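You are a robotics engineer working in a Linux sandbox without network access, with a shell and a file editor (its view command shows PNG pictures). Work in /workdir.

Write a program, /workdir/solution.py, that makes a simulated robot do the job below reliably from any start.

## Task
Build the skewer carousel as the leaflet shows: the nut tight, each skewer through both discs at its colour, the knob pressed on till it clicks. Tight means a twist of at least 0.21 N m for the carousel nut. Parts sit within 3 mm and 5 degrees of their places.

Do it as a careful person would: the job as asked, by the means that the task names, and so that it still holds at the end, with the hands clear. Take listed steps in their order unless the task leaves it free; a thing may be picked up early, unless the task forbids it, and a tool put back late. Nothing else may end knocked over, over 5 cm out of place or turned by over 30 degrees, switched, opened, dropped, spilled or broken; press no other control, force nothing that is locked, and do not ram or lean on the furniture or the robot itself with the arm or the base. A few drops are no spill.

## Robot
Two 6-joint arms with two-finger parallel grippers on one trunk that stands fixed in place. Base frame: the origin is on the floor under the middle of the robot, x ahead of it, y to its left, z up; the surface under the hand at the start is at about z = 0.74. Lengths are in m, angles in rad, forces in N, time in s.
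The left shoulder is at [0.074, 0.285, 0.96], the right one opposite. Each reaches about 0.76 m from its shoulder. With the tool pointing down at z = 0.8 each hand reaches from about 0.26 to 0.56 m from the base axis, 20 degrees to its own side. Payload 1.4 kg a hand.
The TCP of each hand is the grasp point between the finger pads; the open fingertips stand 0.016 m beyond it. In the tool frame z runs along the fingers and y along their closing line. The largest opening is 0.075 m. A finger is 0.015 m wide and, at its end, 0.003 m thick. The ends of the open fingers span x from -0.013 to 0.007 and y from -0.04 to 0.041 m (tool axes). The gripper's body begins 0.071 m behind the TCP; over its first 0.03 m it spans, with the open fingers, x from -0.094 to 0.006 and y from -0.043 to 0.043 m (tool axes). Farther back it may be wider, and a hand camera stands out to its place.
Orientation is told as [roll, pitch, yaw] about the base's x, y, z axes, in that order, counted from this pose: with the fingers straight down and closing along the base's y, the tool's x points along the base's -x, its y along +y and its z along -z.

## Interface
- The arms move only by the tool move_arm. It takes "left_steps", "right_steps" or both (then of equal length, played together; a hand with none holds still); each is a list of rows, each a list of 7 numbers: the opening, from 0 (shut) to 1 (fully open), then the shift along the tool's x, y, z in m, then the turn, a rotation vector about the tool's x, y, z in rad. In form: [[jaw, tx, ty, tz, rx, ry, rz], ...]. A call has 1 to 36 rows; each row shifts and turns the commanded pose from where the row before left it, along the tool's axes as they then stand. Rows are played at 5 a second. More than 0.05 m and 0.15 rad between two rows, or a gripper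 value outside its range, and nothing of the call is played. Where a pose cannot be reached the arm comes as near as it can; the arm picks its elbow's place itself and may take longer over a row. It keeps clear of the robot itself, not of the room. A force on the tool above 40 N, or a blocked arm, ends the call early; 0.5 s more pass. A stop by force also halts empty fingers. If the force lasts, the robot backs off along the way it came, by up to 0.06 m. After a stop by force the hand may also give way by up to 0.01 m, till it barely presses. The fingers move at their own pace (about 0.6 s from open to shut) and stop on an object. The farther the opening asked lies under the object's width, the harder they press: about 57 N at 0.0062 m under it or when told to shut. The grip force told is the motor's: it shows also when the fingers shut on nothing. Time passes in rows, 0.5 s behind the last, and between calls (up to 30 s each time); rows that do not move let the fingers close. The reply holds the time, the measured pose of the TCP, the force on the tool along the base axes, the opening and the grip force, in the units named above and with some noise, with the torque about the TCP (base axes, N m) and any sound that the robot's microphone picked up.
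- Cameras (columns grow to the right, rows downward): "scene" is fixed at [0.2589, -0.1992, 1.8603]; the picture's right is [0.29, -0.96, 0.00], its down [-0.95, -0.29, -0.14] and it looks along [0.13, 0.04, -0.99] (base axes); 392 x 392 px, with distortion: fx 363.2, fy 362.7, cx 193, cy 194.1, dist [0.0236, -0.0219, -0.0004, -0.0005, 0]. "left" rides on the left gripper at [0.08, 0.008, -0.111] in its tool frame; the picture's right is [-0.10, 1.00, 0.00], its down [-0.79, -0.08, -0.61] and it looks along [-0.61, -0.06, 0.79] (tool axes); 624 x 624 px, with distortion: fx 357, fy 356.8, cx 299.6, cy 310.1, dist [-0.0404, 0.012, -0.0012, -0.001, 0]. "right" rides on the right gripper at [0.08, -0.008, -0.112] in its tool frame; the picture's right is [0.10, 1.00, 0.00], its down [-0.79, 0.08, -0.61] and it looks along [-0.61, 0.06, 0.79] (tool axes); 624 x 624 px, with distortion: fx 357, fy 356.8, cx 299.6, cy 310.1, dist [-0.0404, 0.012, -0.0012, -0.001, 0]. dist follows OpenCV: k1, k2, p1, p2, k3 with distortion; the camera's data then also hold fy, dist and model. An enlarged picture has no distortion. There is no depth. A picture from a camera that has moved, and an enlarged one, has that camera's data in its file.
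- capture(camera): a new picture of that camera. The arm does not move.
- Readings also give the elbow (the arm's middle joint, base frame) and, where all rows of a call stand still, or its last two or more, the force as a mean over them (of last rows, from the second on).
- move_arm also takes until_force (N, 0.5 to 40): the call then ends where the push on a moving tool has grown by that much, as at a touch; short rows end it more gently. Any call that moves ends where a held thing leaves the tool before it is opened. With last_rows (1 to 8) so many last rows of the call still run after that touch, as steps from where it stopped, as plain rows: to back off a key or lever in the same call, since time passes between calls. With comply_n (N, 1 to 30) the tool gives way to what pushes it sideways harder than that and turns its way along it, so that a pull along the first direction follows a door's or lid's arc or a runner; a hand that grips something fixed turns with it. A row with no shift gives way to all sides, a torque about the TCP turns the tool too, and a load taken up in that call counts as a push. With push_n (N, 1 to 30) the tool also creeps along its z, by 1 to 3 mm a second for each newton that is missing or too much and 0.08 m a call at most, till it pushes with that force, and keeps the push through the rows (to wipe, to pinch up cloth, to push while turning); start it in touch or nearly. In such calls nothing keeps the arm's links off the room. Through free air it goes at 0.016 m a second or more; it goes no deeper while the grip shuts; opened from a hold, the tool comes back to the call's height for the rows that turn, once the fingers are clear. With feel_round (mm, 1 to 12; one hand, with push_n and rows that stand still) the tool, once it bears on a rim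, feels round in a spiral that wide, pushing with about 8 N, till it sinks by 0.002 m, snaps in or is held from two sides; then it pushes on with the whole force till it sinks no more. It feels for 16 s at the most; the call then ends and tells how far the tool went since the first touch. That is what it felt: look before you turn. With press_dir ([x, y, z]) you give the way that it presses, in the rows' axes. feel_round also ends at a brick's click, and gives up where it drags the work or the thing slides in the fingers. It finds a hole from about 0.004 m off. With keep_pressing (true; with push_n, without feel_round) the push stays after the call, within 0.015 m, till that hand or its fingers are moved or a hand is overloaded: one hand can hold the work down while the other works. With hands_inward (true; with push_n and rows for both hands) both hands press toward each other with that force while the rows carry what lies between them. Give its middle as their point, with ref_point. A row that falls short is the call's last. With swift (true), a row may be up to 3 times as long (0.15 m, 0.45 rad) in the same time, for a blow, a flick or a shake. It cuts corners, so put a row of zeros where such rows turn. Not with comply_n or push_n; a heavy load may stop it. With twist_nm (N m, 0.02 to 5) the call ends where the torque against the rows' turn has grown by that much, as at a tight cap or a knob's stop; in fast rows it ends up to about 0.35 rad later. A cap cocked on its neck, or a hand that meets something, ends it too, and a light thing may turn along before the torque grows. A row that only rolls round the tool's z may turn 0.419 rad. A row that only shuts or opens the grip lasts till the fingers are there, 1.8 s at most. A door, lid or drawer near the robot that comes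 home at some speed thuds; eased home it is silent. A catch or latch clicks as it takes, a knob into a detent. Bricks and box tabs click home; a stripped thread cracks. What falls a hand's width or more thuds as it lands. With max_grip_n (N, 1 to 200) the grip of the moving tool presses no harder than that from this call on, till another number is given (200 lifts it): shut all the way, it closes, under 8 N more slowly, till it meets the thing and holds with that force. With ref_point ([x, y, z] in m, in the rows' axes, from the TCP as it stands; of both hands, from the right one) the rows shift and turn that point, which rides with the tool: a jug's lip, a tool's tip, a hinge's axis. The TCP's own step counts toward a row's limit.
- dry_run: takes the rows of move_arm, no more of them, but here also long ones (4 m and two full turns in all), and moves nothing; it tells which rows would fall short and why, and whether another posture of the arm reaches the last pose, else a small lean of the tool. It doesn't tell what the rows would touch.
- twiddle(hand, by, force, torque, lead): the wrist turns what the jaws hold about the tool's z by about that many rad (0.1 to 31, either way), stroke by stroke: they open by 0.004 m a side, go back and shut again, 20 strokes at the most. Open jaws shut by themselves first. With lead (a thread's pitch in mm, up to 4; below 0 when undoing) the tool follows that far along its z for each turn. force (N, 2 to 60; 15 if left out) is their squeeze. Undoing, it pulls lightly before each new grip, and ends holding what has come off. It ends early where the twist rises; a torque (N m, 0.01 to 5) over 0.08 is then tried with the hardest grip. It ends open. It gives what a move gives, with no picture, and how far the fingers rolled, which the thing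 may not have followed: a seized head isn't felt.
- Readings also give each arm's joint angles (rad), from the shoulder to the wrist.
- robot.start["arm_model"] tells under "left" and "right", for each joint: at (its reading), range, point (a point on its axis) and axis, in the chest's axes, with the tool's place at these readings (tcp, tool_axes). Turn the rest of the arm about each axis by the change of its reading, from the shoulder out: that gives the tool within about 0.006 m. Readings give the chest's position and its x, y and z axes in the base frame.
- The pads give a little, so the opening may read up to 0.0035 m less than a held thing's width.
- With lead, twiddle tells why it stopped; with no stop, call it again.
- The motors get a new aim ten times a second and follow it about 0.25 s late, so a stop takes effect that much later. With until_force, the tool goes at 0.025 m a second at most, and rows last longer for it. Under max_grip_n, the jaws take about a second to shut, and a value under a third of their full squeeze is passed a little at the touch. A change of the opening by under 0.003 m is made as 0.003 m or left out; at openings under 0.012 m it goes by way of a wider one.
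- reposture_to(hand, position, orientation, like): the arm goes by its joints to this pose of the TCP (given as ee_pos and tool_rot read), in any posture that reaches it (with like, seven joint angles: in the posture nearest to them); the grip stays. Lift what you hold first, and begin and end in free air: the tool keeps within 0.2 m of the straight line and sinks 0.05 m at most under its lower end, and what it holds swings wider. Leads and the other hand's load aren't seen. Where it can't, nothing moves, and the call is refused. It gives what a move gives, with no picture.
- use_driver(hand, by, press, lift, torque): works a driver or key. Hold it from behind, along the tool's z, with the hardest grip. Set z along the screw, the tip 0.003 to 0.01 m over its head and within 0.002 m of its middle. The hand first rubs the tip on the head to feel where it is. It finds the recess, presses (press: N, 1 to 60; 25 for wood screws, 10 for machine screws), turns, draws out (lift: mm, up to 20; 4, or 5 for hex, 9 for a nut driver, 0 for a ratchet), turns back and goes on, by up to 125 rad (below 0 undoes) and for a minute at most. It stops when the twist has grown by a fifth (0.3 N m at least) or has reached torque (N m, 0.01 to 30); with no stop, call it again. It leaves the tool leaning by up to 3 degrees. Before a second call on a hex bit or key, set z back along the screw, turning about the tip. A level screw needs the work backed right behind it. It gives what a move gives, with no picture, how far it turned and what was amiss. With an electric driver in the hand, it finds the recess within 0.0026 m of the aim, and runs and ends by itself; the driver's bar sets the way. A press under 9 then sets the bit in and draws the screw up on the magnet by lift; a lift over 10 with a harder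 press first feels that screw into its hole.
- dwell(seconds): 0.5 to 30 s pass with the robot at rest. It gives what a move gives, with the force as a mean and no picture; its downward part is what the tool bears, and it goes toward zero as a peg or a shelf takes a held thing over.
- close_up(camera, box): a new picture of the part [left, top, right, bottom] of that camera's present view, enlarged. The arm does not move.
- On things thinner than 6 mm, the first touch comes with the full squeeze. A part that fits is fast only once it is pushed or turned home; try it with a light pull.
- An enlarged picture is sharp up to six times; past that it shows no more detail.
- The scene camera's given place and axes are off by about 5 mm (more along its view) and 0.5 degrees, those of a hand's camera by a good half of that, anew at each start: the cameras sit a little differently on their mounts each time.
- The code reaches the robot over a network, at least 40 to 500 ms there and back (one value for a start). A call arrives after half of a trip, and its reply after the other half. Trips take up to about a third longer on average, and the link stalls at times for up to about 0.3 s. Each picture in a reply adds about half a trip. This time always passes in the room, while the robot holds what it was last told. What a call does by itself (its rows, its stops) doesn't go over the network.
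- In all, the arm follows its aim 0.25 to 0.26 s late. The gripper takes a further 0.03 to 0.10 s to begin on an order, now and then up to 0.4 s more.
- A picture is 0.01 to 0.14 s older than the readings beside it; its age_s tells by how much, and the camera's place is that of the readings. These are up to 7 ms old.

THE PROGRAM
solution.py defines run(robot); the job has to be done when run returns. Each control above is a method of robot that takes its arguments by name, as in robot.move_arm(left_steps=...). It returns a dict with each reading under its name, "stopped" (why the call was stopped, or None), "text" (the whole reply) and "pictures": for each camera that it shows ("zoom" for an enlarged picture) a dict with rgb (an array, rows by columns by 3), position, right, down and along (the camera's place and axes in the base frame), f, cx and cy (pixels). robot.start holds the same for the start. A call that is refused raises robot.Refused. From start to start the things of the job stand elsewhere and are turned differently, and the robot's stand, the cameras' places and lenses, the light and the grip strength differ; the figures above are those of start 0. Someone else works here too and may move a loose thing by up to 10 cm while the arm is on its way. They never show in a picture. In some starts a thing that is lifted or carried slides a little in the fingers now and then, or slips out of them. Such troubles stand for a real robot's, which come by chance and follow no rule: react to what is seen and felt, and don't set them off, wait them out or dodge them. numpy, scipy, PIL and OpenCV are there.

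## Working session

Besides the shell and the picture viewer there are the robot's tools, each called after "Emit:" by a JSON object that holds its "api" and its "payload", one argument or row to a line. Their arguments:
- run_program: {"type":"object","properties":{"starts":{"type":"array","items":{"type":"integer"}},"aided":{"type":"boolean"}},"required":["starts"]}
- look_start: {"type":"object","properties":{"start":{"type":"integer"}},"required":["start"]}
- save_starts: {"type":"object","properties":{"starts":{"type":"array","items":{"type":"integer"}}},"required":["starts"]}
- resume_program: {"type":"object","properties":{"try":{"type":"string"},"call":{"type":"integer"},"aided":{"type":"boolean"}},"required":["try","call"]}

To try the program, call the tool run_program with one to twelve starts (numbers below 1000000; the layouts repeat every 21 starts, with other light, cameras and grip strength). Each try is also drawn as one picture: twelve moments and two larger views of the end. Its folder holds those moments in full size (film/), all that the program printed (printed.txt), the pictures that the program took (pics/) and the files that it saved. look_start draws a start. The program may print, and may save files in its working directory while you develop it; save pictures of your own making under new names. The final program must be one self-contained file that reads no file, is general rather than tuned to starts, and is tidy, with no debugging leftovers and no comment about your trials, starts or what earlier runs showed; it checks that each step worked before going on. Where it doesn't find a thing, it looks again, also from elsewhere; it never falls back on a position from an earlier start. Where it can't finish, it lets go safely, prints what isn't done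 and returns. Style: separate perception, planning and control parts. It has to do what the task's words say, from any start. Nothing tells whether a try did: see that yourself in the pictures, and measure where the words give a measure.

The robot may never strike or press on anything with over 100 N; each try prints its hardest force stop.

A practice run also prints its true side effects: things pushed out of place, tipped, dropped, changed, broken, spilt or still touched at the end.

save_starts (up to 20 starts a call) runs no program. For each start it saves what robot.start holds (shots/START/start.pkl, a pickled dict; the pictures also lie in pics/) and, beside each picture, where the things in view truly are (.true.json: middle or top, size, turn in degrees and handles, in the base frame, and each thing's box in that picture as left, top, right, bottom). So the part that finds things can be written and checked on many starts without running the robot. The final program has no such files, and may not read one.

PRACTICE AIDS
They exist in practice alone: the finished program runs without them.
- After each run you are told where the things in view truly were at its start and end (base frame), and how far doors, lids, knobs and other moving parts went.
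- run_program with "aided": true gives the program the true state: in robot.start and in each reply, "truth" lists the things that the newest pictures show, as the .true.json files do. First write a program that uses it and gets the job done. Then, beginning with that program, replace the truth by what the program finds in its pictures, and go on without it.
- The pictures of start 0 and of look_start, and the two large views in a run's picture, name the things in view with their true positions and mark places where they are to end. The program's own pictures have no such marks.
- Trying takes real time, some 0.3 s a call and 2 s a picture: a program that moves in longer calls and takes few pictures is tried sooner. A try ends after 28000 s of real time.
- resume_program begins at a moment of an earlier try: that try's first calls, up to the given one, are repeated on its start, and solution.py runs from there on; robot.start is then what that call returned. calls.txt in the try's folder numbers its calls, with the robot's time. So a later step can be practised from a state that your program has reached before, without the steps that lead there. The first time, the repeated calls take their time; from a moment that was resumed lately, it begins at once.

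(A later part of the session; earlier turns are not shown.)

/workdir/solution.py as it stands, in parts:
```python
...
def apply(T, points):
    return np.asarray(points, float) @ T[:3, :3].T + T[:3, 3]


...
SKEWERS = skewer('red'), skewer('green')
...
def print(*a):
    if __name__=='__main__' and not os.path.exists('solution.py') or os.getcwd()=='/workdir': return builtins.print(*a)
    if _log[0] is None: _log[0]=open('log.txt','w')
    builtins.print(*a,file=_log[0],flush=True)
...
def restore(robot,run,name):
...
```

View /workdir/runs/081_start3030/film.png

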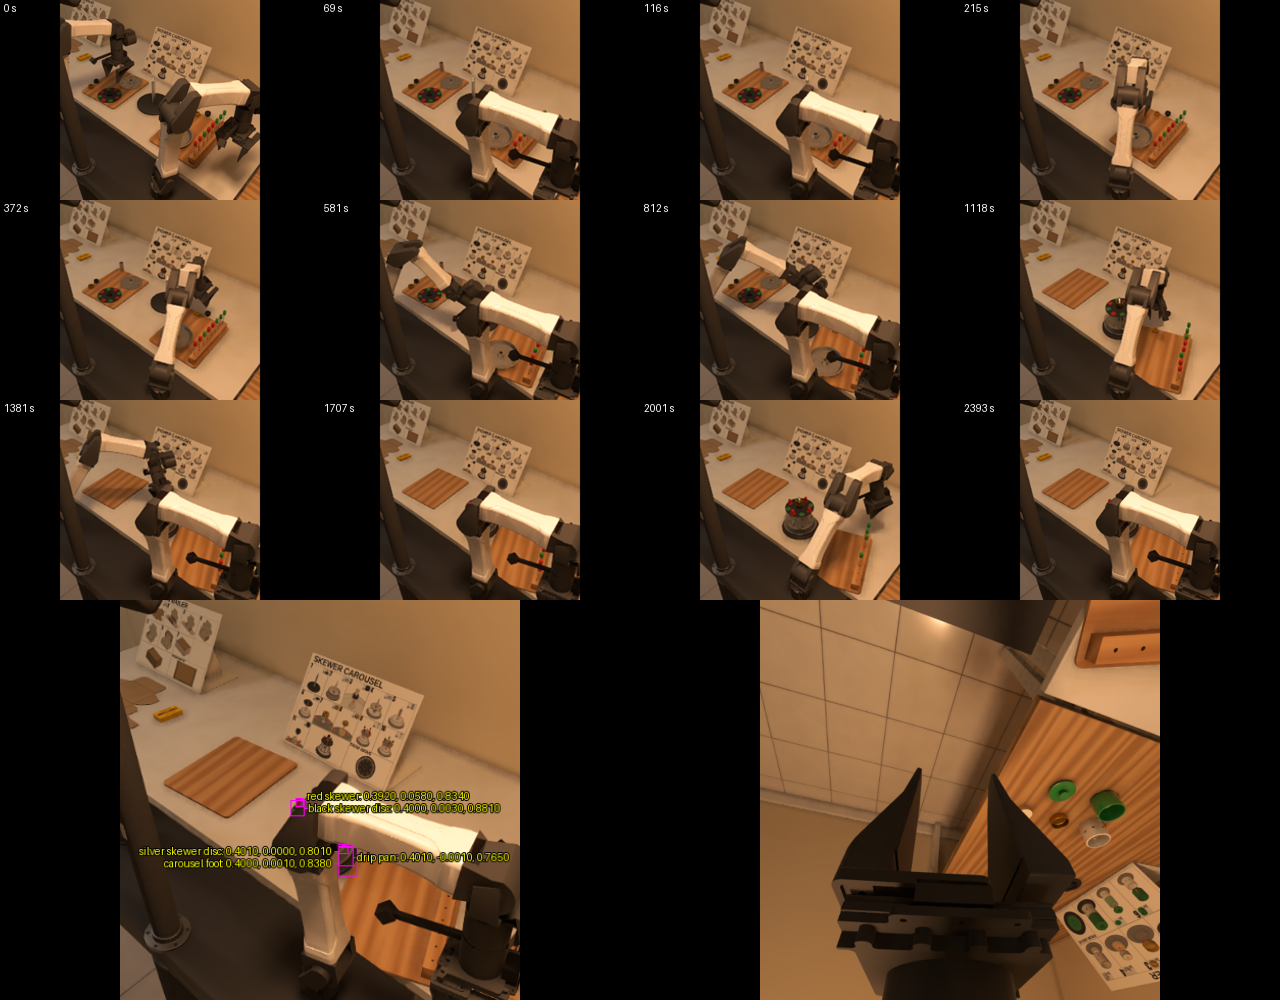

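```bash
cd /workdir; grep -n "def find_boards" -B2 -A45 src/f_search.py; python3 - <<'E'
from solution import *
for r in ('081_start3030',):
    job=restore(None,r,1)
    for b,T in job.world.fixtures: print(np.round(apply(T,b.corners)[::2]*1000).tolist())
    print([(t.part.name,np.round(t.T[:2,3]*1000).tolist()) for t in job.world.things if t.part not in SKEWERS])
E
sed -n '216,250p' runs/081_start3030/log.txt | cut -c1-150
```

```text
121-
122-
123:def find_boards(overviews):
124-    """The wooden boards, each as a slab and its pose."""
125-    rim = overviews[0].edges.reach
126-    wood, table = (sum(np.int32(view.layers[name][rim:, rim:]) for view in overviews) for name in ('wood', 'pale'))
127-    mask = cv2.morphologyEx(np.uint8(wood > table + 10), cv2.MORPH_OPEN, np.ones((7, 7)))
128-    found = []
129-    for contour in cv2.findContours(mask, cv2.RETR_EXTERNAL, cv2.CHAIN_APPROX_SIMPLE)[0]:
130-        (u, v), (width, length), angle = cv2.minAreaRect(contour)
131-        if min(width, length) * GRAIN > 0.15:
132-            found.append((slab(length * GRAIN, width * GRAIN, BOARD - TABLE),
133-                          upright([*(Overview.CORNERS[1] - np.array([v, u]) * GRAIN), TABLE], -angle * DEG)))
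134-    return found
135-
136-
137-def rack_under(skewers):
138-    """The rack, as a slab and its pose, from the skewers that stand in it."""
139-    tips = np.array([thing.T[:2, 3] for thing in skewers])
140-    along = np.linalg.svd(tips - tips.mean(0))[2][0]
141-    reach = (tips - tips.mean(0)) @ along
142-    middle = tips.mean(0) + along * (reach.max() + reach.min()) / 2
143-    return slab(np.ptp(reach) + 2 * RACK_END, RACK_WIDTH, RACK_HEIGHT), upright([*middle, BOARD], heading(along))
144-
145-
146-def rest_poses(part, hint):
147-    """The poses in which a part may rest where it is hinted at."""
148-    if part.flat or (part.shape.height > 3 * part.shape.radius and tilt_of(hint) < 0.1):
149-        return [hint]
150-    tilts = (0, 22, 45, 68, 90, 112, 135, 158, 180)[:5 if len(part.turns) == 8 else 9]
151-    turns = attitudes([90], 10) if part.shape.height > 3 * part.shape.radius else attitudes(tilts, 25)
152-    turns += attitudes([60, 75, 105, 120, 135], 15) * (part in SKEWERS)
153-    level = apply(hint, part.points)[:, 2].min() - 2 * MM
154-    return [resting(part, R, apply(hint, part.core)[:2], level) for R in turns]
[[282.0, -0.0, 740.0], [612.0, 26.0, 740.0], [305.0, -297.0, 740.0], [635.0, -271.0, 740.0]]
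[[286.0, 553.0, 740.0], [645.0, 590.0, 740.0], [314.0, 281.0, 740.0], [673.0, 317.0, 740.0]]
[[248.0, -476.0, 740.0], [860.0, -476.0, 740.0], [248.0, -639.0, 740.0], [860.0, -639.0, 740.0]]
[[307.0, -278.0, 748.0], [305.0, -234.0, 748.0], [626.0, -261.0, 748.0], [623.0, -217.0, 748.0]]
[('foot', [566.0, 107.0]), ('drip pan', [391.0, -102.0]), ('silver disc', [552.0, 395.0]), ('black disc', [381.0, 394.0]), ('long spacer', [607.0, 544.0]), ('short spacer', [410.0, 560.0]), ('brass collar', [354.0, 539.0]), ('nut', [593.0, -85.0])]
haul left [566.3 106.6] [386.3   6.6]
    c202 l travel off [-1.2  1.3 -0.4] rot 0.6 F [-6.4 -0.1 -0.2] Mz 0.06 gap 39.9
  [72 c203 l] look foot 0.77 tilt 0.2 err [-5.2  8.1  0. ] yaw 0.7 true tilt 0 change [-1.7 -0.9  0.1] [ 0.3  0.  -0.9]
    c211 l haul off [9.  3.7 0.4] rot 1.6 F [11.   2.2  0.6] Mz -0.41 gap 14.3
    c212 l haul off [12.8  5.7  2.3] rot 3.1 F [13.1  6.4  2. ] Mz -0.11 gap 14.3
    c213 l haul off [18.3  6.1  4.2] rot 5.1 F [14.4 11.9  9.3] Mz -0.29 gap 14.5
    c214 l haul off [20.7  6.8  4.2] rot 6.3 F [17.5 14.6 12.5] Mz -0.32 gap 14.5
    c215 l haul off [ -7.6 -10.4   2.1] rot 3.6 F [11.3  8.   8.4] Mz -0.34 gap 13.9
    c216 l haul off [ 0.1 -4.   2.3] rot 2.1 F [12.6  5.8  4.8] Mz -0.09 gap 13.9
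    c217 l haul off [-0.4 -3.   1.5] rot 0.9 F [10.4  6.7  5.6] Mz 0.05 gap 13.9
    c218 l haul off [ 0.2 -1.7  1.5] rot 0.4 F [8.5 6.2 4.9] Mz 0.37 gap 13.9
    c219 l haul off [5.8 3.2 1. ] rot 1.6 F [17.7  2.9  8.4] Mz -0.38 gap 13.9
    c220 l haul off [11.9  5.3  1. ] rot 3.0 F [19.2  8.9 12.9] Mz -0.37 gap 13.9
    c221 l haul off [-7.8 -4.4 -0.7] rot 1.8 F [15.7  5.9 13.1] Mz -0.40 gap 13.9
    c222 l haul off [-0.5  0.4 -0.2] rot 0.8 F [15.7  7.  11.1] Mz -0.68 gap 13.9
    c223 l haul off [-3.1 -2.6 -1. ] rot 1.6 F [ 9.8  6.9 11.4] Mz -0.23 gap 13.9
    c224 l haul off [3.1 1.3 0.6] rot 0.9 F [18.4  3.8  8.1] Mz -0.58 gap 13.9
    c225 l haul off [9.3 4.4 1.3] rot 2.7 F [18.   7.3 10.7] Mz -0.36 gap 13.9
    c226 l haul off [11.6  4.9  0.9] rot 2.8 F [20.8 12.  15.7] Mz -0.35 gap 13.9
  [73 c233 l] look foot 0.72 tilt 2.0 err [-2.4  6.4  1.4] yaw 3.3 true tilt 2 change [6.7 0.7 4.5] [-2.  -0.   0.7]
pick drip pan left direct  cost 0.0 lean 50 at [ 390.6 -101.7  746.2] tilt 0
    c234 l travel off [ 1.   2.9 -1.7] rot 0.4 F [0.3 0.1 1.9] Mz -0.02 gap 46.1
  [74 c235 l] look drip pan 0.13 tilt 7.3 err [ 59.5 104.9  14.2] yaw -11.8 true tilt 0 change [-10.5   8.1  16. ] [-7.3 -0.5 -0.6]
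Trouble at "put the drip pan on": the drip pan is not where it was
   at call 235 sight < grip < pick_up < install < attempt
haul right [433.4  31.2] [393.4   1.2]
    c240 l travel off [0.9 0.8 1. ] rot 0.4 F [1.3 1.8 0.9] Mz -0.04 gap 46.1
    c242 r travel off [-1.1 -0.1  1.6] rot 0.2 F [0.8 0.5 1.2] Mz 0.05 gap 39.9
  [75 c243 r] look foot 0.83 tilt 2.1 err [-4.5  7.4  0.9] yaw 4.6 true tilt 2 change [-0.8 -1.   4. ] [-1.7  0.7  1.9]
    c250 r haul off [3.3 5.7 1.2] rot 1.4 F [7.  8.5 0. ] Mz -0.01 gap 13.9
    c251 r haul off [-0.5  2.4  0.6] rot 1.2 F [ 8.5  8.6 -3. ] Mz 0.17 gap 13.9
    c252 r haul off [-0.4  1.3  0.5] rot 1.1 F [ 8.3 10.2 -1.5] Mz 0.40 gap 13.9
    c253 r haul off [-0.9  0.1  0.1] rot 0.2 F [ 7.3  8.1 -0.2] Mz 0.32 gap 13.9
    c254 r haul off [-0.1  0.4  0.1] rot 0.1 F [ 7.7  7.6 -0.3] Mz 0.29 gap 13.9
  [76 c261 r] look foot 0.74 tilt 1.5 err [-6.5  7.2 -0.6] yaw -0.2 true tilt 2 change [-0.5 -0.1  2.5] [-1.3  0.7 -0.5]
```

```bash
cd /workdir; grep -n "^class Block" -A26 src/*.py | cut -d- -f3- ; grep -n "    def distance" -A8 src/e_map.py; grep -n "    def bodies" -A8 src/e_map.py
```

```text
src/c_fit.py:119:class Block:
    """A convex body given by its corners."""

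    def __init__(self, corners):
        self.corners = np.array(corners, float)
        self.planes = np.unique(ConvexHull(self.corners).equations.round(7), axis=0)

    def distance(self, points):
        return (points @ self.planes[:, :3].T + self.planes[:, 3]).max(-1)

    def hides(self, points, eye):
        start = points @ self.planes[:, :3].T + self.planes[:, 3]
        rate = (eye - points) @ self.planes[:, :3].T
        t = -start / np.where(np.abs(rate) < 1e-12, 1e-12, rate)
        enter = np.where(rate < 0, t, 0).max(1)
        leave = np.where(rate < 0, 1, t).min(1)
        return enter < leave


class Picture:
    """An undistorted picture with its pinhole camera, and the camera's pose as the robot reads it.
    A picture that had to be brightened is grainy, and its edges are sought on a coarser scale."""

    def __init__(self, data, gain=1.0):
        self.rgb, self.coarse = cv2.convertScaleAbs(data['rgb'], alpha=gain), math.sqrt(gain)
        self.f, self.centre = float(data['f']), np.array([data['cx'], data['cy']], float)
        u, _, v = np.linalg.svd(np.array([data['right'], data['down'], data['along']], float).T)
111:    def distance(self, points, fixtures=True, skip=None):
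112-        """Distance of points from the nearest thing or fixture."""
113-        distances = [body.distance(apply(inverse(T), points)) for body, T in self.bodies(skip, fixtures)]
114-        return np.min(distances + [np.ones(np.shape(points)[:-1])], 0)
115-
116-    def plates(self):
117-        """The open flat tops of things, on which another may come to lie, as (middle, radius)."""
118-        tops = [[(apply(T, part.rings[0, 3] * UP), part.rings[0, 1]) for part, T in thing.bodies() if part.flat]
119-                for thing in self.things]
58:    def bodies(self):
59-        return [(self.part, self.T)] + [(part, self.T @ T) for part, T in self.riders]
60-
61-    def set_riders(self, riders):
62-        """Once the square bar is covered, the black disc's holes show how the whole is turned."""
63-        self.riders, self.shape = riders, copy.copy(self.part.shown)
64-        self.shape.covers = [(part.shape, T) for part, T in riders if part in SKEWERS]
65-        for part, T in riders:
66-            if part not in SKEWERS:
--
107:    def bodies(self, skip=None, fixtures=True):
108-        loose = [body for thing in self.things if thing is not skip for body in thing.bodies()]
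109-        return self.fixtures + loose if fixtures else loose
110-
111-    def distance(self, points, fixtures=True, skip=None):
112-        """Distance of points from the nearest thing or fixture."""
113-        distances = [body.distance(apply(inverse(T), points)) for body, T in self.bodies(skip, fixtures)]
114-        return np.min(distances + [np.ones(np.shape(points)[:-1])], 0)
115-
```

```bash
cd /workdir; ls; grep -n "handy_spot" -r src; wc -l src/*
```

```text
dev
final_062.py
final_074.py
old
pics
runs
shots
solution.py
src
src_bak_040
src_bak_044
src_bak_053
src_bak_061
src_bak_064
src_bak_068
src_bak_070
src_bak_074
src_bak_081
start0
src/h_plan.py:135:def handy_spot(world, foot, bases):
src/l_job.py:41:            goal = handy_spot(self.world, self.foot, np.array([hand.linkage.base for hand in self.hands]))
   133 src/a_geometry.py
    74 src/b_arm.py
   337 src/c_fit.py
   178 src/d_parts.py
   189 src/e_map.py
   154 src/f_search.py
   206 src/g_eyes.py
   441 src/h_plan.py
   188 src/i_hand.py
   178 src/j_scout.py
   457 src/k_handling.py
   182 src/l_job.py
  2717 total
```

```bash
cd /workdir; cat src/h_plan.py
```

```text
# ======================================================================================
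# Planning: room for the hand, viewpoints, grasps and routes
# ======================================================================================

HOVER = 60 * MM
RETREAT = shift(z=-45 * MM)


def jaw_room(part):
    """The opening with which the fingers pass a part."""
    return 2 * part.band[0] + 14 * MM


def grasps(part, by_stem=False):
    """Tool poses, in the part's frame, that have its axis across the pads; and what each shallow one costs."""
    _, bottom, top = part.stem if by_stem else part.band
    poses, costs = [], []
    for lean in np.arange(-60 if part.flat else -175, 61 if part.flat else 181, 5) * DEG:
        sine, cosine = math.sin(lean), math.cos(lean)
        drop = 5 * MM * abs(cosine) + max(4.5 * MM * sine, -9 * MM * sine)
        for rise in (0, 2.5 * MM, 5 * MM):
            depth = min(top - bottom - 2.2 * MM - drop, 12 * MM) - rise
            if depth > 0.5 * MM:
                T = tool_pose((top - depth if cosine > -0.01 else bottom + depth) * UP, 0, lean) @ pose(p=-PAD)
                poses += [pose(rot_z(yaw * DEG)) @ T for yaw in range(0, 360, 10)]
                costs += [rise / (3 * MM)] * 36
    return np.array(poses), np.array(costs)


def raised(poses, lifts):
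    """Each pose at each of these heights above itself, along a new axis."""
    return np.array([shift(z=lift) for lift in lifts]) @ np.asarray(poses)[..., None, :, :]


def backed(poses, lifts):
    """The same, but square to the closing line, so that the open fingers stay beside what is between them."""
    closing = np.asarray(poses)[..., :3, 1]
    run = raised(poses, np.zeros(len(lifts)))
    run[..., :3, 3] += unit(UP - closing * closing[..., 2:])[..., None, :] * np.array(lifts)[:, None]
    return run


def hand_points(poses, opening):
    """Points that fill the hand at these poses, and the room that each of them needs."""
    centres, radii = hand_balls(opening)
    need = radii + np.interp(-centres[:, 2], [-0.01, 0.02, 0.07], [1 * MM, 3 * MM, 6 * MM])
    return centres @ np.swapaxes(poses[..., :3, :3], -1, -2) + poses[..., None, :3, 3], need


def cheapest(bounds, exact, batch=40):
    """Index and cost of the cheapest choice, or None; exact(indices) is asked only where the bounds leave hope."""
    order = np.argsort(bounds)[:np.isfinite(bounds).sum()]
    choice, least = None, np.inf
    for first in range(0, len(order), batch):
        indices = order[first:first + batch]
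        if bounds[indices[0]] > least - 0.5:
            break
        costs = exact(indices)
        if costs.min() < least:
            choice, least = indices[costs.argmin()], costs.min()
    return choice, least


class Gate:
    """A height at which a part has to find a hole or the stud, and the step in which to feel for the way."""

    OFFSETS = np.array([(0, 0), (0, 0), (1, 0), (-1, 0), (0, 1), (0, -1), (1, 1), (-1, 1), (-1, -1), (1, -1),
                        (2, 0), (-2, 0)])

    def __init__(self, height, step):
        self.height, self.step = height, step

    def correction(self, hold, offset):
        """The error of the hold that one of the offsets stands for. A long part swings about the pads."""
        closing, pad = hold[1, :3], apply(inverse(hold), PAD)
        aside = self.step * offset @ [np.cross(closing, UP), closing]
        return pose(p=aside) if norm(pad) < 0.07 else pose(turn_onto(-pad, aside - pad), pad) @ pose(p=-pad)


class Destination:
    """Where a part is to go: down the z axis of a place on the foot.

    home: how low it goes there. deep: how low the hand has to bring it at the least. lean: how the fingers
    had best lean there. seen: the place as the carrying hand last saw it; None until the part is brought
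    over it, and again once it has been looked for there in vain.
    """

    def __init__(self, part, foot, place=np.eye(4)):
        self.part, self.foot, self.place, self.seen = part, foot, place, None
        if part in SKEWERS:
            self.gates = [Gate(UPPER_HOLES, 2 * MM), Gate(LOWER_HOLES, 3 * MM)]
            self.deep, self.lean = part.seat + 6 * MM, 30 * DEG
        elif part.square:
            self.gates = [Gate(STUD_TOP, 2.5 * MM)]
            self.deep = max(part.seat, 0.141 - part.shape.height)
            self.lean = (50 if part.seat < LOWER_HOLES else 38) * DEG
        else:
            self.gates = [Gate(STUD_TOP, 1.2 * MM)]
            self.deep, self.lean = max(part.seat, THREAD_TOP), 25 * DEG
        self.entry, self.home = self.gates[0].height, THREAD_TOP if part is NUT else part.seat
        self.hover = self.entry + 22 * MM
        self.detail = apply(place, ring(0.02, self.entry, 4)) if part in SKEWERS else FOOT.detail

    def tool(self, hold, height, yaw=0.0):
        """The tool pose that has the held part at this height over the place."""
        return self.seen @ upright(height * UP, yaw) @ inverse(hold)

    def height(self, T):
        """How high over the place a part at this pose is."""
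        return difference(self.seen, T)[2]

    def runs(self, tools):
        """The tool poses that put the part in, for each grasp and each turn of the part."""
        goals = self.foot.T @ self.place @ self.part.turns
        run = raised(goals @ tools[:, None], (self.deep, self.entry + 4 * MM, self.hover))
        return np.concatenate([run, run[..., :1, :, :] @ RETREAT], -3)

    def costs(self, runs):
        """How badly the fingers lean in each run; infinite where the camera would not see the way in."""
        tool = runs[..., 0, :, :]
        off = np.arctan2(-tool[..., 2, 0], -tool[..., 2, 2]) - self.lean
        seeing = (-32 * DEG < off) & (off < (15 if self.part is LONG_SPACER else 32) * DEG)
        return np.where(seeing, np.abs(off) / (12 * DEG), np.inf)


def skewer_place(hole, lower_yaw):
    """The line through one of the eight upper holes and its mate in a lower disc that is turned a little."""
    upper = rot_z(hole * QUARTER / 2) @ [HOLE_CIRCLE, 0, UPPER_HOLES]
    lower = rot_z(hole * QUARTER / 2 + lower_yaw) @ [HOLE_CIRCLE, 0, LOWER_HOLES]
    return pose(turn_onto(UP, upper - lower), upper) @ shift(z=-UPPER_HOLES)


def handy_spot(world, foot, bases):
    """Where to slide the foot so that both arms can work on it; None if it is as well where it stands."""
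    here = foot.T[:3, 3]
    steps = np.array([(x, y, 0) for x in np.arange(-0.26, 0.08, 0.01) for y in np.arange(-0.16, 0.16, 0.01)])
    corners = np.vstack([apply(T, body.corners) for body, T in world.fixtures] + [here - [0.05, 0, 0]])
    steps = steps[here[0] + steps[:, 0] >= max(0.35, corners[:, 0].min() + 0.05)]

    def cost(spots):
        far = norm(spots[..., None, :2] - bases[:, :2], axis=-1)
        return np.maximum(far - 0.45, 0).sum(-1) + 0.1 * norm(spots - here, axis=-1)

    def passable(indices):
        ways = np.linspace(0, 1, 9)[:, None] * steps[indices, None]
        room = world.distance(here + ways[:, :, None] + ring(FOOT.shape.radius, 4 * MM, 36), skip=foot).min(-1)
        costs = 100 * cost(here + steps[indices]) + 50 * np.maximum(0.02 - room[:, 1:], 0).mean(1)
        return np.where(room.min(1) >= np.minimum(room[:, 0] - MM, 8 * MM), costs, np.inf)

    choice, least = cheapest(100 * cost(here + steps), passable)
    return upright(here + steps[choice], yaw_of(foot.T)) if least < 100 * (cost(here) - 0.025) else None


def free_spots(world, part):
    """Upright poses, on a board or on the table between them, at which the part has room."""
    radius, found = part.shape.radius, []
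    near = min([apply(T, body.corners)[:, 0].min() for body, T in world.fixtures], default=0.3) + radius
    grid = np.array([(x, y, 0) for x in np.arange(near, 0.56, 0.025) for y in np.arange(-0.45, 0.5, 0.025)])
    footprint = np.vstack([ring(r, BOARD - 4 * MM, 16) for r in (0.5 * radius, radius + 0.01)])
    below = world.distance(grid[:, None] + footprint)
    for level, even in ((BOARD, below.max(1) < 0), (TABLE, below.min(1) > 0)):
        spots = grid[even] + level * UP
        found += [upright(spot) for spot in spots[world.distance(spots + 0.01 * UP, fixtures=False) > radius + 0.015]]
    return found


class Planner:
    """Plans for one arm among the things of the map. misses: tool poses at which a grasp has failed."""

    TRAVEL_ROOM = 12 * MM

    def __init__(self, world, side):
        self.world, self.calibration = world, world.calibrations[side]
        self.linkage = self.calibration.linkage
        self.outward = np.sign(self.linkage.base[1])
        self.solids, self.misses = [], []
        self.least_margin, self.least_room, self.stand_front = 0.07, 0.0, 0.173

    def beside(self, solids):
        """This planner, minding these solids too."""
        other = copy.copy(self)
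        other.solids = solids
        return other

    def lenient(self):
        """This planner without its reserves, for a plan that is already under way."""
        other = copy.copy(self)
        other.least_margin, other.least_room, other.stand_front = 0.01, -1.5 * MM, 0.16
        return other

    def from_robot(self, X):
        """Distance of points from the robot's stand, its mast and the bases of both arms."""
        stand = corner_distance(X[..., 0] - self.stand_front, X[..., 2] - 0.865)
        base = np.hypot(X[..., 0] - self.linkage.base[0], np.abs(X[..., 1]) - abs(self.linkage.base[1]))
        return np.min([stand, norm(X[..., :2], axis=-1) - 0.1, corner_distance(base - 0.065, X[..., 2] - 1.0)], 0)

    def room(self, q, opening, load=None):
        """For each set of joint angles, the room that hand, forearm and load have beyond what they need."""
        T, joints, _ = self.linkage.frames(q)
        X, need = hand_points(T, opening)
        if load is not None:
            X = np.concatenate([X, load @ np.swapaxes(T[:, :3, :3], 1, 2) + T[:, None, :3, 3]], 1)
            need = np.r_[need, np.zeros(len(load))]
        room = (self.from_robot(X) - need).min(1)
        arm = np.array([[0, 0, 1], [0, 1, 0], [0.2, 0.8, 0], [0.4, 0.6, 0], [0.7, 0.3, 0]]) @ joints[:, 2:5]
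        X, need = np.concatenate([X, arm], 1), np.r_[need, np.full(5, 0.05)]
        room = np.minimum(room, (X[..., 2] - self.world.floor - need).min(1))
        for body, P in self.world.bodies() + self.solids:
            near = (gap(T, P) < 0.42) & (room > -0.02)
            if near.any():
                room[near] = np.minimum(room[near], (body.distance(apply(inverse(P), X[near])) - need).min(1))
        return room - self.least_room

    def strain(self, runs):
        """Cost of how near each run of poses takes the joints to their ends; infinite beyond them."""
        q = self.linkage.joints(runs)
        margin = self.linkage.margin(q).min(-1)
        cost = np.maximum(0, 1 - margin / 0.35) ** 2 * 2 + 0.25 * (q[..., 0, 4:] ** 2).sum(-1)
        return np.where(margin > self.least_margin, cost, np.inf)

    def crowding(self, runs, opening):
        """Cost of how near each run of poses takes the hand to things; infinite where it would touch."""
        cost = np.zeros(len(runs))
        for q in np.swapaxes(self.linkage.joints(runs), 0, 1):
            live = np.isfinite(cost)
            if live.any():
                room = self.room(q[live], opening)
                cost[live] += np.where(room > 0, np.maximum(0, 1 - room / (5 * MM)), np.inf) / runs.shape[1]
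        return 2 * cost

    def costs(self, runs, opening):
        cost = self.strain(runs)
        live = np.isfinite(cost)
        cost[live] += self.crowding(runs[live], opening)
        return cost

    def best(self, cost, runs, opening):
        """Index of the cheapest run, and its cost; None where there is none."""
        cost = cost + self.strain(runs)
        return cheapest(cost, lambda k: cost[k] + self.crowding(runs[k], opening))

    def rest(self):
        return self.linkage.tool([self.outward * 1.35, -0.15, 1.75, 1.45, 0, 0])

    def outlooks(self, attempt):
        """Poses from which the camera sees the arm's half of the work area; others at each attempt."""
        aside = (0, -0.25, 0.2)[attempt % 3]
        return [tool_pose(self.linkage.base * [1, 1, 0] + rot_z(self.outward * (swing + aside)) @ [far, 0, high],
                          self.outward * (0.6 * swing - aside), lean * DEG)
                for swing, far, high, lean in ((0.3, 0.25, 1.03, 5), (0.2, 0.34, 1.08, 25),
                                               (-0.5, 0.36, 1.08, 25), (-0.6, 0.3, 1.03, 5))]

    def viewpoint(self, target, bearing, opening, distance=0.21):
        """A pose from which the camera sees a point, turned by about bearing from the arm's own direction."""
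        grid = np.array(list(itertools.product(bearing + np.arange(-2, 3) * 15 * DEG, np.arange(5, 40, 10) * DEG,
                                               np.array([14, 22]) * DEG, distance + np.arange(8) * 0.03)))
        poses, costs = [], []
        for yaw, lean, aside, far in grid:
            T = tool_pose((0, 0, 0), heading(target - self.linkage.base) + yaw, lean)
            T[:3, 3] = target - apply(T @ self.calibration.lens, far * np.array([0, -math.sin(aside), math.cos(aside)]))
            poses.append(T)
            costs.append(abs(yaw - bearing) / (12 * DEG) + abs(lean - 20 * DEG) / (25 * DEG) + far / 0.05)
        poses = np.array(poses)
        eyes = (poses @ self.calibration.lens)[:, :3, 3]
        sights = target + (eyes - target)[:, None] * np.linspace(0.3, 1, 25)[:, None]
        blocked = self.world.distance(sights).min(1) < 8 * MM
        choice, cost = self.best(np.array(costs) + 4 * blocked, raised(poses, (0, -self.TRAVEL_ROOM)), opening)
        return (None if choice is None else poses[choice]), cost

    def placings(self, destination, tools, exact=True):
        """Costs of putting a part in its place, for each grasp and each turn of the part."""
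        runs = destination.runs(tools)
        return destination.costs(runs) + (self.costs(runs, jaw_room(destination.part)) if exact else self.strain(runs))

    def onward(self, destination, tools, exact):
        """For each grasp, the least cost of going on to the destination, if there is one."""
        return 0.0 if destination is None else self.placings(destination, tools, exact).min(1)

    def pick(self, thing, destination, taker=None):
        """The best grasp by which a thing can be taken and then put in its place, and its cost; or, given the
        other arm's planner, one from which that arm can take it over.
        A thing that the map has a little inside of what it rests on is taken to be higher."""
        points = apply(thing.T, thing.part.points)
        sunk = -min((points[:, 2] - TABLE).min(), self.world.distance(points, skip=thing).min())
        tools, cost = grasps(thing.part)
        racked = thing.part in SKEWERS and tilt_of(thing.T) < 0.2
        runs = backed(shift(z=0 if racked else np.clip(sunk, 0, 8 * MM)) @ thing.T @ tools, (0, 0.012, 0.025, HOVER))
        cost = cost + self.strain(runs) + 8 * runs[:, 0, 2, 1] ** 2
        for T in self.misses:
            cost += 2 * (gap(runs[:, 0], T) < 0.03) * (np.abs(runs[:, 0, :3, 1] @ T[:3, 1]) > math.cos(25 * DEG))
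        tools, runs, cost = (array[np.isfinite(cost)] for array in (tools, runs, cost))
        meetings = {}

        def passing(tool):
            lean_and_depth = tuple(tool[2].round(4))
            if lean_and_depth not in meetings:
                meetings[lean_and_depth] = taker.meeting(self, thing.part, inverse(tool), destination)[0]
            return 20 if meetings[lean_and_depth] is None else 0

        def total(indices):
            costs = cost[indices] + self.crowding(runs[indices], jaw_room(thing.part))
            live = np.isfinite(costs)
            free = tools[indices[live]]
            costs[live] += [passing(tool) for tool in free] if taker else self.onward(destination, free, True)
            return costs

        bounds, batch = (cost, 1) if taker else (cost + self.onward(destination, tools, False), 16)
        choice, least = cheapest(bounds, total, batch)
        return (None if choice is None else tools[choice]), least

    def release_height(self, destination, hold):
        """How low the held part can be brought."""
        heights = np.r_[np.arange(destination.deep, destination.part.seat, -2 * MM), destination.part.seat]
        poses = raised(destination.tool(hold, 0), heights)
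        free = np.isfinite(self.costs(np.stack([poses, poses @ RETREAT], 1), jaw_room(destination.part)))
        return heights[max(0, np.argmin(np.r_[free, False]) - 1)]

    def setting_down(self, part, hold, origin):
        """A tool pose that has the held part back where it came from, or else upright on a free spot."""
        spots = np.array([origin] + free_spots(self.world, part))
        turns = np.array([pose(rot_z(yaw * DEG)) for yaw in range(0, 360, 15)])
        tools = (spots[:, None] @ turns).reshape(-1, 4, 4) @ inverse(hold)
        cost = 5 + 20 * np.maximum(part.shape.radius + 0.06 - self.world.distance(spots[:, :3, 3], fixtures=False), 0)
        cost = np.repeat(np.r_[0, cost[1:]], len(turns))
        choice, _ = self.best(cost, backed(tools, (0, 0.02, HOVER)), jaw_room(part))
        return None if choice is None else tools[choice]

    def hauling(self, foot, goal, opening):
        """A grasp on the foot's shaft by which it can be slid to the goal, and its cost."""
        grid = list(itertools.product(np.arange(0.09, 0.175, 0.01), range(4), np.arange(25, 61, 5) * DEG))
        tools = np.array([tool_pose(z * UP, k * QUARTER, lean) @ pose(p=-PAD * [1, 0, 0.3]) for z, k, lean in grid])
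        runs = np.stack([tools, tools @ RETREAT], 1)
        cost = np.array(grid)[:, 0] / 0.02 + self.costs(goal @ runs, opening)
        choice, cost = self.best(cost, foot.T @ runs, opening)
        return (None if choice is None else tools[choice]), cost

    def sweep(self, nut):
        """The grasp from which a nut at this pose can be turned far clockwise; how far, and the cost."""
        tools, shallow = grasps(NUT)
        tools = tools[shallow == 0]
        runs = np.concatenate([raised(nut @ tools, (0, THREAD_TOP - NUT.seat)), (nut @ tools @ RETREAT)[:, None]], 1)
        lean = np.arctan2(-tools[:, 2, 0], -tools[:, 2, 2])
        cost = (self.costs(runs, jaw_room(NUT)) + np.abs(lean - 20 * DEG) / (15 * DEG)).reshape(-1, 36)
        steps = np.arange(17)
        means = np.cumsum([np.roll(cost, k, 1).ravel() for k in steps], 0) / (steps[:, None] + 1)
        totals = (means + 100 / np.maximum(steps[:, None], 1))[4:]
        count, choice = np.unravel_index(totals.argmin(), totals.shape)
        return tools[choice], (count + 4) * 10 * DEG, totals.min()

    def pressing(self, top):
        """A tool pose, given from that of a thing's top, in which the shut fingertips bear on it; and its cost."""
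        grid = np.array(list(itertools.product(np.arange(0, 360, 15), (0, 10, 20, 30)))) * DEG
        tools = np.array([tool_pose((0, 0, 0), yaw, lean) @ pose(p=-FINGERTIPS) for yaw, lean in grid])
        choice, cost = self.best(grid[:, 1] / (20 * DEG), raised(top @ tools, (7 * MM, 30 * MM)), 0.0)
        return (None if choice is None else tools[choice]), cost

    def meeting(self, giver, part, hold, destination):
        """How to take a part over from the other arm, given its planner: that arm's pose and this one's grasp.
        Without a destination, or where no grasp suits it, a part that has a stem is taken by that."""
        opening, back = jaw_room(part), np.array([shift(z=-d) for d in (0, 0.02, HOVER)])
        tools, cost = grasps(part, by_stem=destination is None)
        solids = [block for width in [opening] + part.widths for block in hand_blocks(width)] + WRIST_AND_CAMERA
        for batch in np.array_split(np.arange(len(tools)), 20):
            X, need = hand_points(hold @ tools[batch], opening)
            room = np.min([(solid.distance(X) - need).min(1) for solid in solids], 0)
            cost[batch] += np.where(room > self.least_room, 2 * np.maximum(0, 1 - room / (8 * MM)), np.inf)
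        if destination is None:
            cost += 10 * tools[:, 2, 2] ** 2
        live = np.flatnonzero(np.isfinite(cost))
        order = live[np.argsort(cost[live] + self.onward(destination, tools[live], False))[:120]]
        tools, cost = tools[order], cost[order] + self.onward(destination, tools[order], True)
        offers = np.array([tool_pose(p, -giver.outward * yaw * DEG, lean * DEG) @ pose(rot_z(roll * DEG))
                           for p in itertools.product((0.3, 0.38), (-0.05, 0.05), (1.02, 1.09))
                           for yaw in range(0, 101, 20) for lean in range(30, 121, 15) for roll in range(-90, 91, 30)])
        effort = giver.strain(offers[:, None] @ back)
        offers, effort = offers[np.isfinite(effort)], effort[np.isfinite(effort)]
        runs = ((offers @ hold)[:, None] @ tools).reshape(-1, 1, 4, 4) @ back
        bounds = (effort[:, None] + cost).ravel() + self.strain(runs)

        def total(k):
            offer = offers[k[0] // len(tools)]
            arm = arm_solids(giver.linkage, giver.linkage.joints(offer), opening)
            return (bounds[k] + self.beside(arm).crowding(runs[k], opening)
                    + giver.crowding((offer @ back)[None], opening))

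        choice, _ = cheapest(np.where(bounds < bounds.min(initial=np.inf) + 4, bounds, np.inf), total, 1)
        if choice is None and destination is not None and part.stem is not None:
            return self.meeting(giver, part, hold, None)
        return (None, None) if choice is None else (offers[choice // len(tools)], tools[choice % len(tools)])

    def leg(self, a, b, step=0.012):
        """Joint angles from a to b, so dense that no point of the hand moves by much more than step."""
        reach = np.array([0.55, 0.55, 0.4, 0.25, 0.2, 0.12])
        return np.linspace(a, b, 2 + int(norm((b - a) * reach) / step))

    def waypoints(self, start, goal):
        """Poses above and behind both ends of a route, and near the arm's base."""
        found, base = [], self.linkage.base * [1, 1, 0]
        for T in self.linkage.tool(np.array([start, goal])):
            out = unit((T[:3, 3] - base) * [1, 1, 0])
            found += [pose(p=up * UP - back * out) @ T for up, back in ((0.04, 0), (0.1, 0), (0.03, 0.07), (0.1, 0.1))]
            found.append(T @ shift(z=-0.06))
            lean = np.clip(tilt_of(T @ pose(FINGERS_DOWN)), 20 * DEG, 50 * DEG)
            found += [tool_pose(base + far * out + high * UP, heading(out), lean)
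                      for far, high in ((0.27, 0.93), (0.3, 1.02), (0.42, 1.0), (0.33, 1.1))]
        q = self.linkage.joints(np.array(found))
        return q[self.linkage.margin(q) > self.least_margin]

    def route(self, start, goal, opening, load=None):
        """Joint angles to pass on a free way from start to goal, with as much room as can be had; or None."""
        nodes = np.vstack([start, goal, self.waypoints(start, goal)])
        ways = (self.shortest_way(nodes, opening, load, share * self.TRAVEL_ROOM) for share in (1, 0.55, 0.2))
        return next((way for way in ways if way is not None), None)

    def shortest_way(self, nodes, opening, load, wish):
        """The nodes to pass from the first to the second; the room on the way grows from the ends to the wish."""
        room = np.minimum(self.room(nodes, opening, load) - 1 * MM, wish)
        lengths = 0.3 * norm(nodes[:, None] - nodes, axis=2) + 0.05
        cramped = np.r_[False, False, room[2:] < room[:2].max()]
        lengths[cramped], lengths[:, cramped] = 0, 0
        free = set()
        while True:
            before = dijkstra(lengths, indices=1, return_predecessors=True)[1]
            if before[0] < 0:
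                return None
            way = [0]
            while way[-1] != 1:
                way.append(before[way[-1]])
            for a, b in zip(way, way[1:]):
                if (a, b) not in free:
                    leg = self.leg(nodes[a], nodes[b])
                    rise = np.arange(len(leg)) * wish / 8
                    need = np.minimum(wish, np.minimum(room[a] + rise, room[b] + rise[::-1]))
                    if (self.room(leg, opening, load) < need).any():
                        lengths[a, b] = lengths[b, a] = 0
                        break
                    free.add((a, b))
            else:
                return nodes[way]
```

```bash
cd /workdir; cat src/e_map.py
```

```text
# ======================================================================================
# Perception: the map of things, and the errors of the arms, estimated together
# ======================================================================================

def read_pose(reply, side):
    return pose(Rotation.from_euler('xyz', reply[side + '_tool_rot']).as_matrix() @ FINGERS_DOWN,
                reply[side + '_ee_pos'])


class Calibration:
    """What the readings of one arm miss: offset, sag and play of each joint, and the camera's seat.
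    gain: what the pictures of a dim camera are multiplied by."""

    SIGMAS = np.repeat([1.5 * DEG, 0.04, 0.12 * DEG, 3 * MM, 0.5 * DEG], [6, 6, 6, 3, 3])
    HAND_MIDDLE = (-0.04, 0, -0.1)
    BRIGHT = 140

    def __init__(self, start, side):
        self.linkage = Linkage(start, side)
        self.gain = max(1.0, self.BRIGHT / (np.percentile(start['pictures'][side]['rgb'][..., 1], 90) + 1))
        self.view = Picture(start['pictures'][side], self.gain)
        self.mount = inverse(read_pose(start, side)) @ self.view.camera
        self.errors = np.zeros(24)

    @property
    def lens(self):
        """The camera's pose in the tool frame."""
        return self.mount @ twist(self.errors[18:])

    def terms(self, q, sense):
        T, points, axes = self.linkage.frames(q)
        lever = (axes * np.cross(apply(T, self.HAND_MIDDLE) - points, -UP)).sum(1)
        return np.hstack([np.eye(6), np.diag(lever), np.diag(sense)])

    def correction(self, q, sense):
        """What to add to the joints' readings; sense tells which way each joint last moved."""
        return self.terms(q, sense) @ self.errors[:18]

    def camera(self, q, sense):
        """The camera's pose, and how each error moves it (in its own axes)."""
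        terms = self.terms(q, sense)
        T, points, axes = self.linkage.frames(q + terms @ self.errors[:18])
        C = T @ self.lens
        rates = np.c_[np.cross(axes, C[:3, 3] - points) @ C[:3, :3], axes @ C[:3, :3]].T
        return C, np.c_[rates @ terms, np.eye(6)]


class Thing:
    """A part at a pose. level: the height it is known to stand upright on. riders: parts set on it."""

    def __init__(self, part, T=np.eye(4), level=None):
        self.part, self.shape, self.T, self.level = part, part.shown, T, level
        self.sightings, self.riders = [], []
        self.memory = T, spread(0.1, 1.0)

    def bodies(self):
        return [(self.part, self.T)] + [(part, self.T @ T) for part, T in self.riders]

    def set_riders(self, riders):
        """Once the square bar is covered, the black disc's holes show how the whole is turned."""
        self.riders, self.shape = riders, copy.copy(self.part.shown)
        self.shape.covers = [(part.shape, T) for part, T in riders if part in SKEWERS]
        for part, T in riders:
            if part not in SKEWERS:
                self.shape = self.shape.topped(part.shape, T[2, 3], part is BLACK_DISC is not riders[-1][0])

    def priors(self):
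        if self.level is None:
            return [self.memory]
        standing = upright([*self.T[:2, 3], self.level], yaw_of(self.T))
        return [self.memory, (standing, spread([1e3, 1e3, 0.3 * MM], 0.15 * DEG, 1e3))]


class Sighting:
    """A thing's fitted pose in a picture of a hand's camera."""

    def __init__(self, picture, fit, shape):
        self.side, self.q, self.sense, self.T = picture.side, picture.q, picture.sense, fit.T
        ray = np.r_[inverse(fit.T)[:3, 3], 0, 0, 0]
        size = max(shape.radius, shape.height / 2)
        self.covariance = fit.covariance + np.outer(ray, ray) * (0.08 * MM / size) ** 2
        self.covariance[5, 5] += (1.5 * DEG) ** 2 * (bool(shape.bar) and not any(x for x, _, _, _ in shape.circles))


class Map:
    """Least squares over the errors of both arms (24 each) and the pose of each thing.

    fixtures: the boards and the rack, as (solid, pose). floor: the height under which something may be
    that has not been found yet. traces: where each part that has left the map was last.
    """

    COLUMNS = {'left': slice(0, 24), 'right': slice(24, 48)}
    JOINT_NOISE = 0.08 * DEG

    def __init__(self, start):
        self.calibrations = {side: Calibration(start, side) for side in self.COLUMNS}
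        self.things, self.fixtures, self.floor, self.traces = [], [], TABLE, {}
        self.known = np.diag(np.tile(Calibration.SIGMAS, 2) ** -2.0)
        self.known_pull = np.zeros(48)

    @property
    def errors(self):
        return np.concatenate([c.errors for c in self.calibrations.values()])

    def bodies(self, skip=None, fixtures=True):
        loose = [body for thing in self.things if thing is not skip for body in thing.bodies()]
        return self.fixtures + loose if fixtures else loose

    def distance(self, points, fixtures=True, skip=None):
        """Distance of points from the nearest thing or fixture."""
        distances = [body.distance(apply(inverse(T), points)) for body, T in self.bodies(skip, fixtures)]
        return np.min(distances + [np.ones(np.shape(points)[:-1])], 0)

    def plates(self):
        """The open flat tops of things, on which another may come to lie, as (middle, radius)."""
        tops = [[(apply(T, part.rings[0, 3] * UP), part.rings[0, 1]) for part, T in thing.bodies() if part.flat]
                for thing in self.things]
        return [plates[-1] for plates in tops if plates]

    def level(self, point):
        """The height of the open flat top at a point, or else of the table."""
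        return max([TABLE] + [middle[2] for middle, radius in self.plates() if norm((middle - point)[:2]) < radius])

    def compare(self, thing, sighting):
        """Miss of the sighting, its rates of change, and the share of it that the arm's model can't tell."""
        camera, rates = self.calibrations[sighting.side].camera(sighting.q, sighting.sense)
        expected = inverse(camera) @ thing.T
        rates = carry(expected) @ rates
        J = np.c_[np.zeros((6, 48)), np.eye(6)]
        J[:, self.COLUMNS[sighting.side]] = -rates
        noise = rates[:, :6] @ rates[:, :6].T * self.JOINT_NOISE ** 2
        return difference(sighting.T, expected), J, noise + np.linalg.inv(spread(0.3 * MM, 0.1 * DEG))

    def equations(self, thing):
        """The thing's normal equations for the arms' errors alone, and how its pose follows from them."""
        H, g = np.zeros((54, 54)), np.zeros(54)
        for anchor, information in thing.priors():
            H[48:, 48:] += information
            g[48:] += information @ difference(anchor, thing.T)
        for sighting in thing.sightings:
            miss, J, noise = self.compare(thing, sighting)
            W = np.linalg.inv(noise + sighting.covariance)
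            W /= 1 + miss @ W @ miss / 30
            H += J.T @ W @ J
            g += J.T @ W @ miss
        follow = np.linalg.solve(H[48:, 48:], np.c_[H[48:, :48], g[48:]])
        reduced = np.c_[H[:48, :48], g[:48]] - H[:48, 48:] @ follow
        return reduced[:, :48], reduced[:, 48], follow

    def solve(self, rounds=3):
        things = [t for t in self.things if t.sightings]
        for _ in range(rounds):
            blocks = [self.equations(t) for t in things]
            H = self.known + sum(b[0] for b in blocks)
            step = -np.linalg.solve(H, self.known @ self.errors - self.known_pull + sum(b[1] for b in blocks))
            for side, columns in self.COLUMNS.items():
                self.calibrations[side].errors += step[columns]
            for thing, (_, _, follow) in zip(things, blocks):
                thing.T = thing.T @ twist(-follow @ np.r_[step, 1])

    def learn_seat(self, side, fit):
        """Takes in where the camera saw its own fingers."""
        lens = self.calibrations[side].lens
        J = np.zeros((6, 48))
        J[:, self.COLUMNS[side]][:, 18:] = -carry(inverse(lens))
        W = np.linalg.inv(fit.covariance + np.linalg.inv(spread(0.4 * MM, 1.0 * DEG)))
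        self.known += J.T @ W @ J
        self.known_pull += J.T @ W @ (J @ self.errors - difference(fit.T, inverse(lens)))

    def loosen(self, thing, T=None, shift_sigma=0.1, turn_sigma=1.0):
        """The thing may have moved: its sightings stay only as what they tell about the arms."""
        H, g, _ = self.equations(thing)
        self.known += H
        self.known_pull += H @ self.errors - g
        thing.T = thing.T if T is None else T
        thing.sightings, thing.memory = [], (thing.T, spread(shift_sigma, turn_sigma))

    def remove(self, thing):
        self.loosen(thing)
        self.things.remove(thing)
        self.traces[thing.part] = thing.T[:3, 3]

    def as_seen(self, thing):
        """The thing's pose with the arm's momentary error put on it, for a move from where it was last seen."""
        sighting = thing.sightings[-1]
        miss, _, noise = self.compare(thing, sighting)
        return thing.T @ twist(-noise @ np.linalg.solve(noise + sighting.covariance, miss))
```

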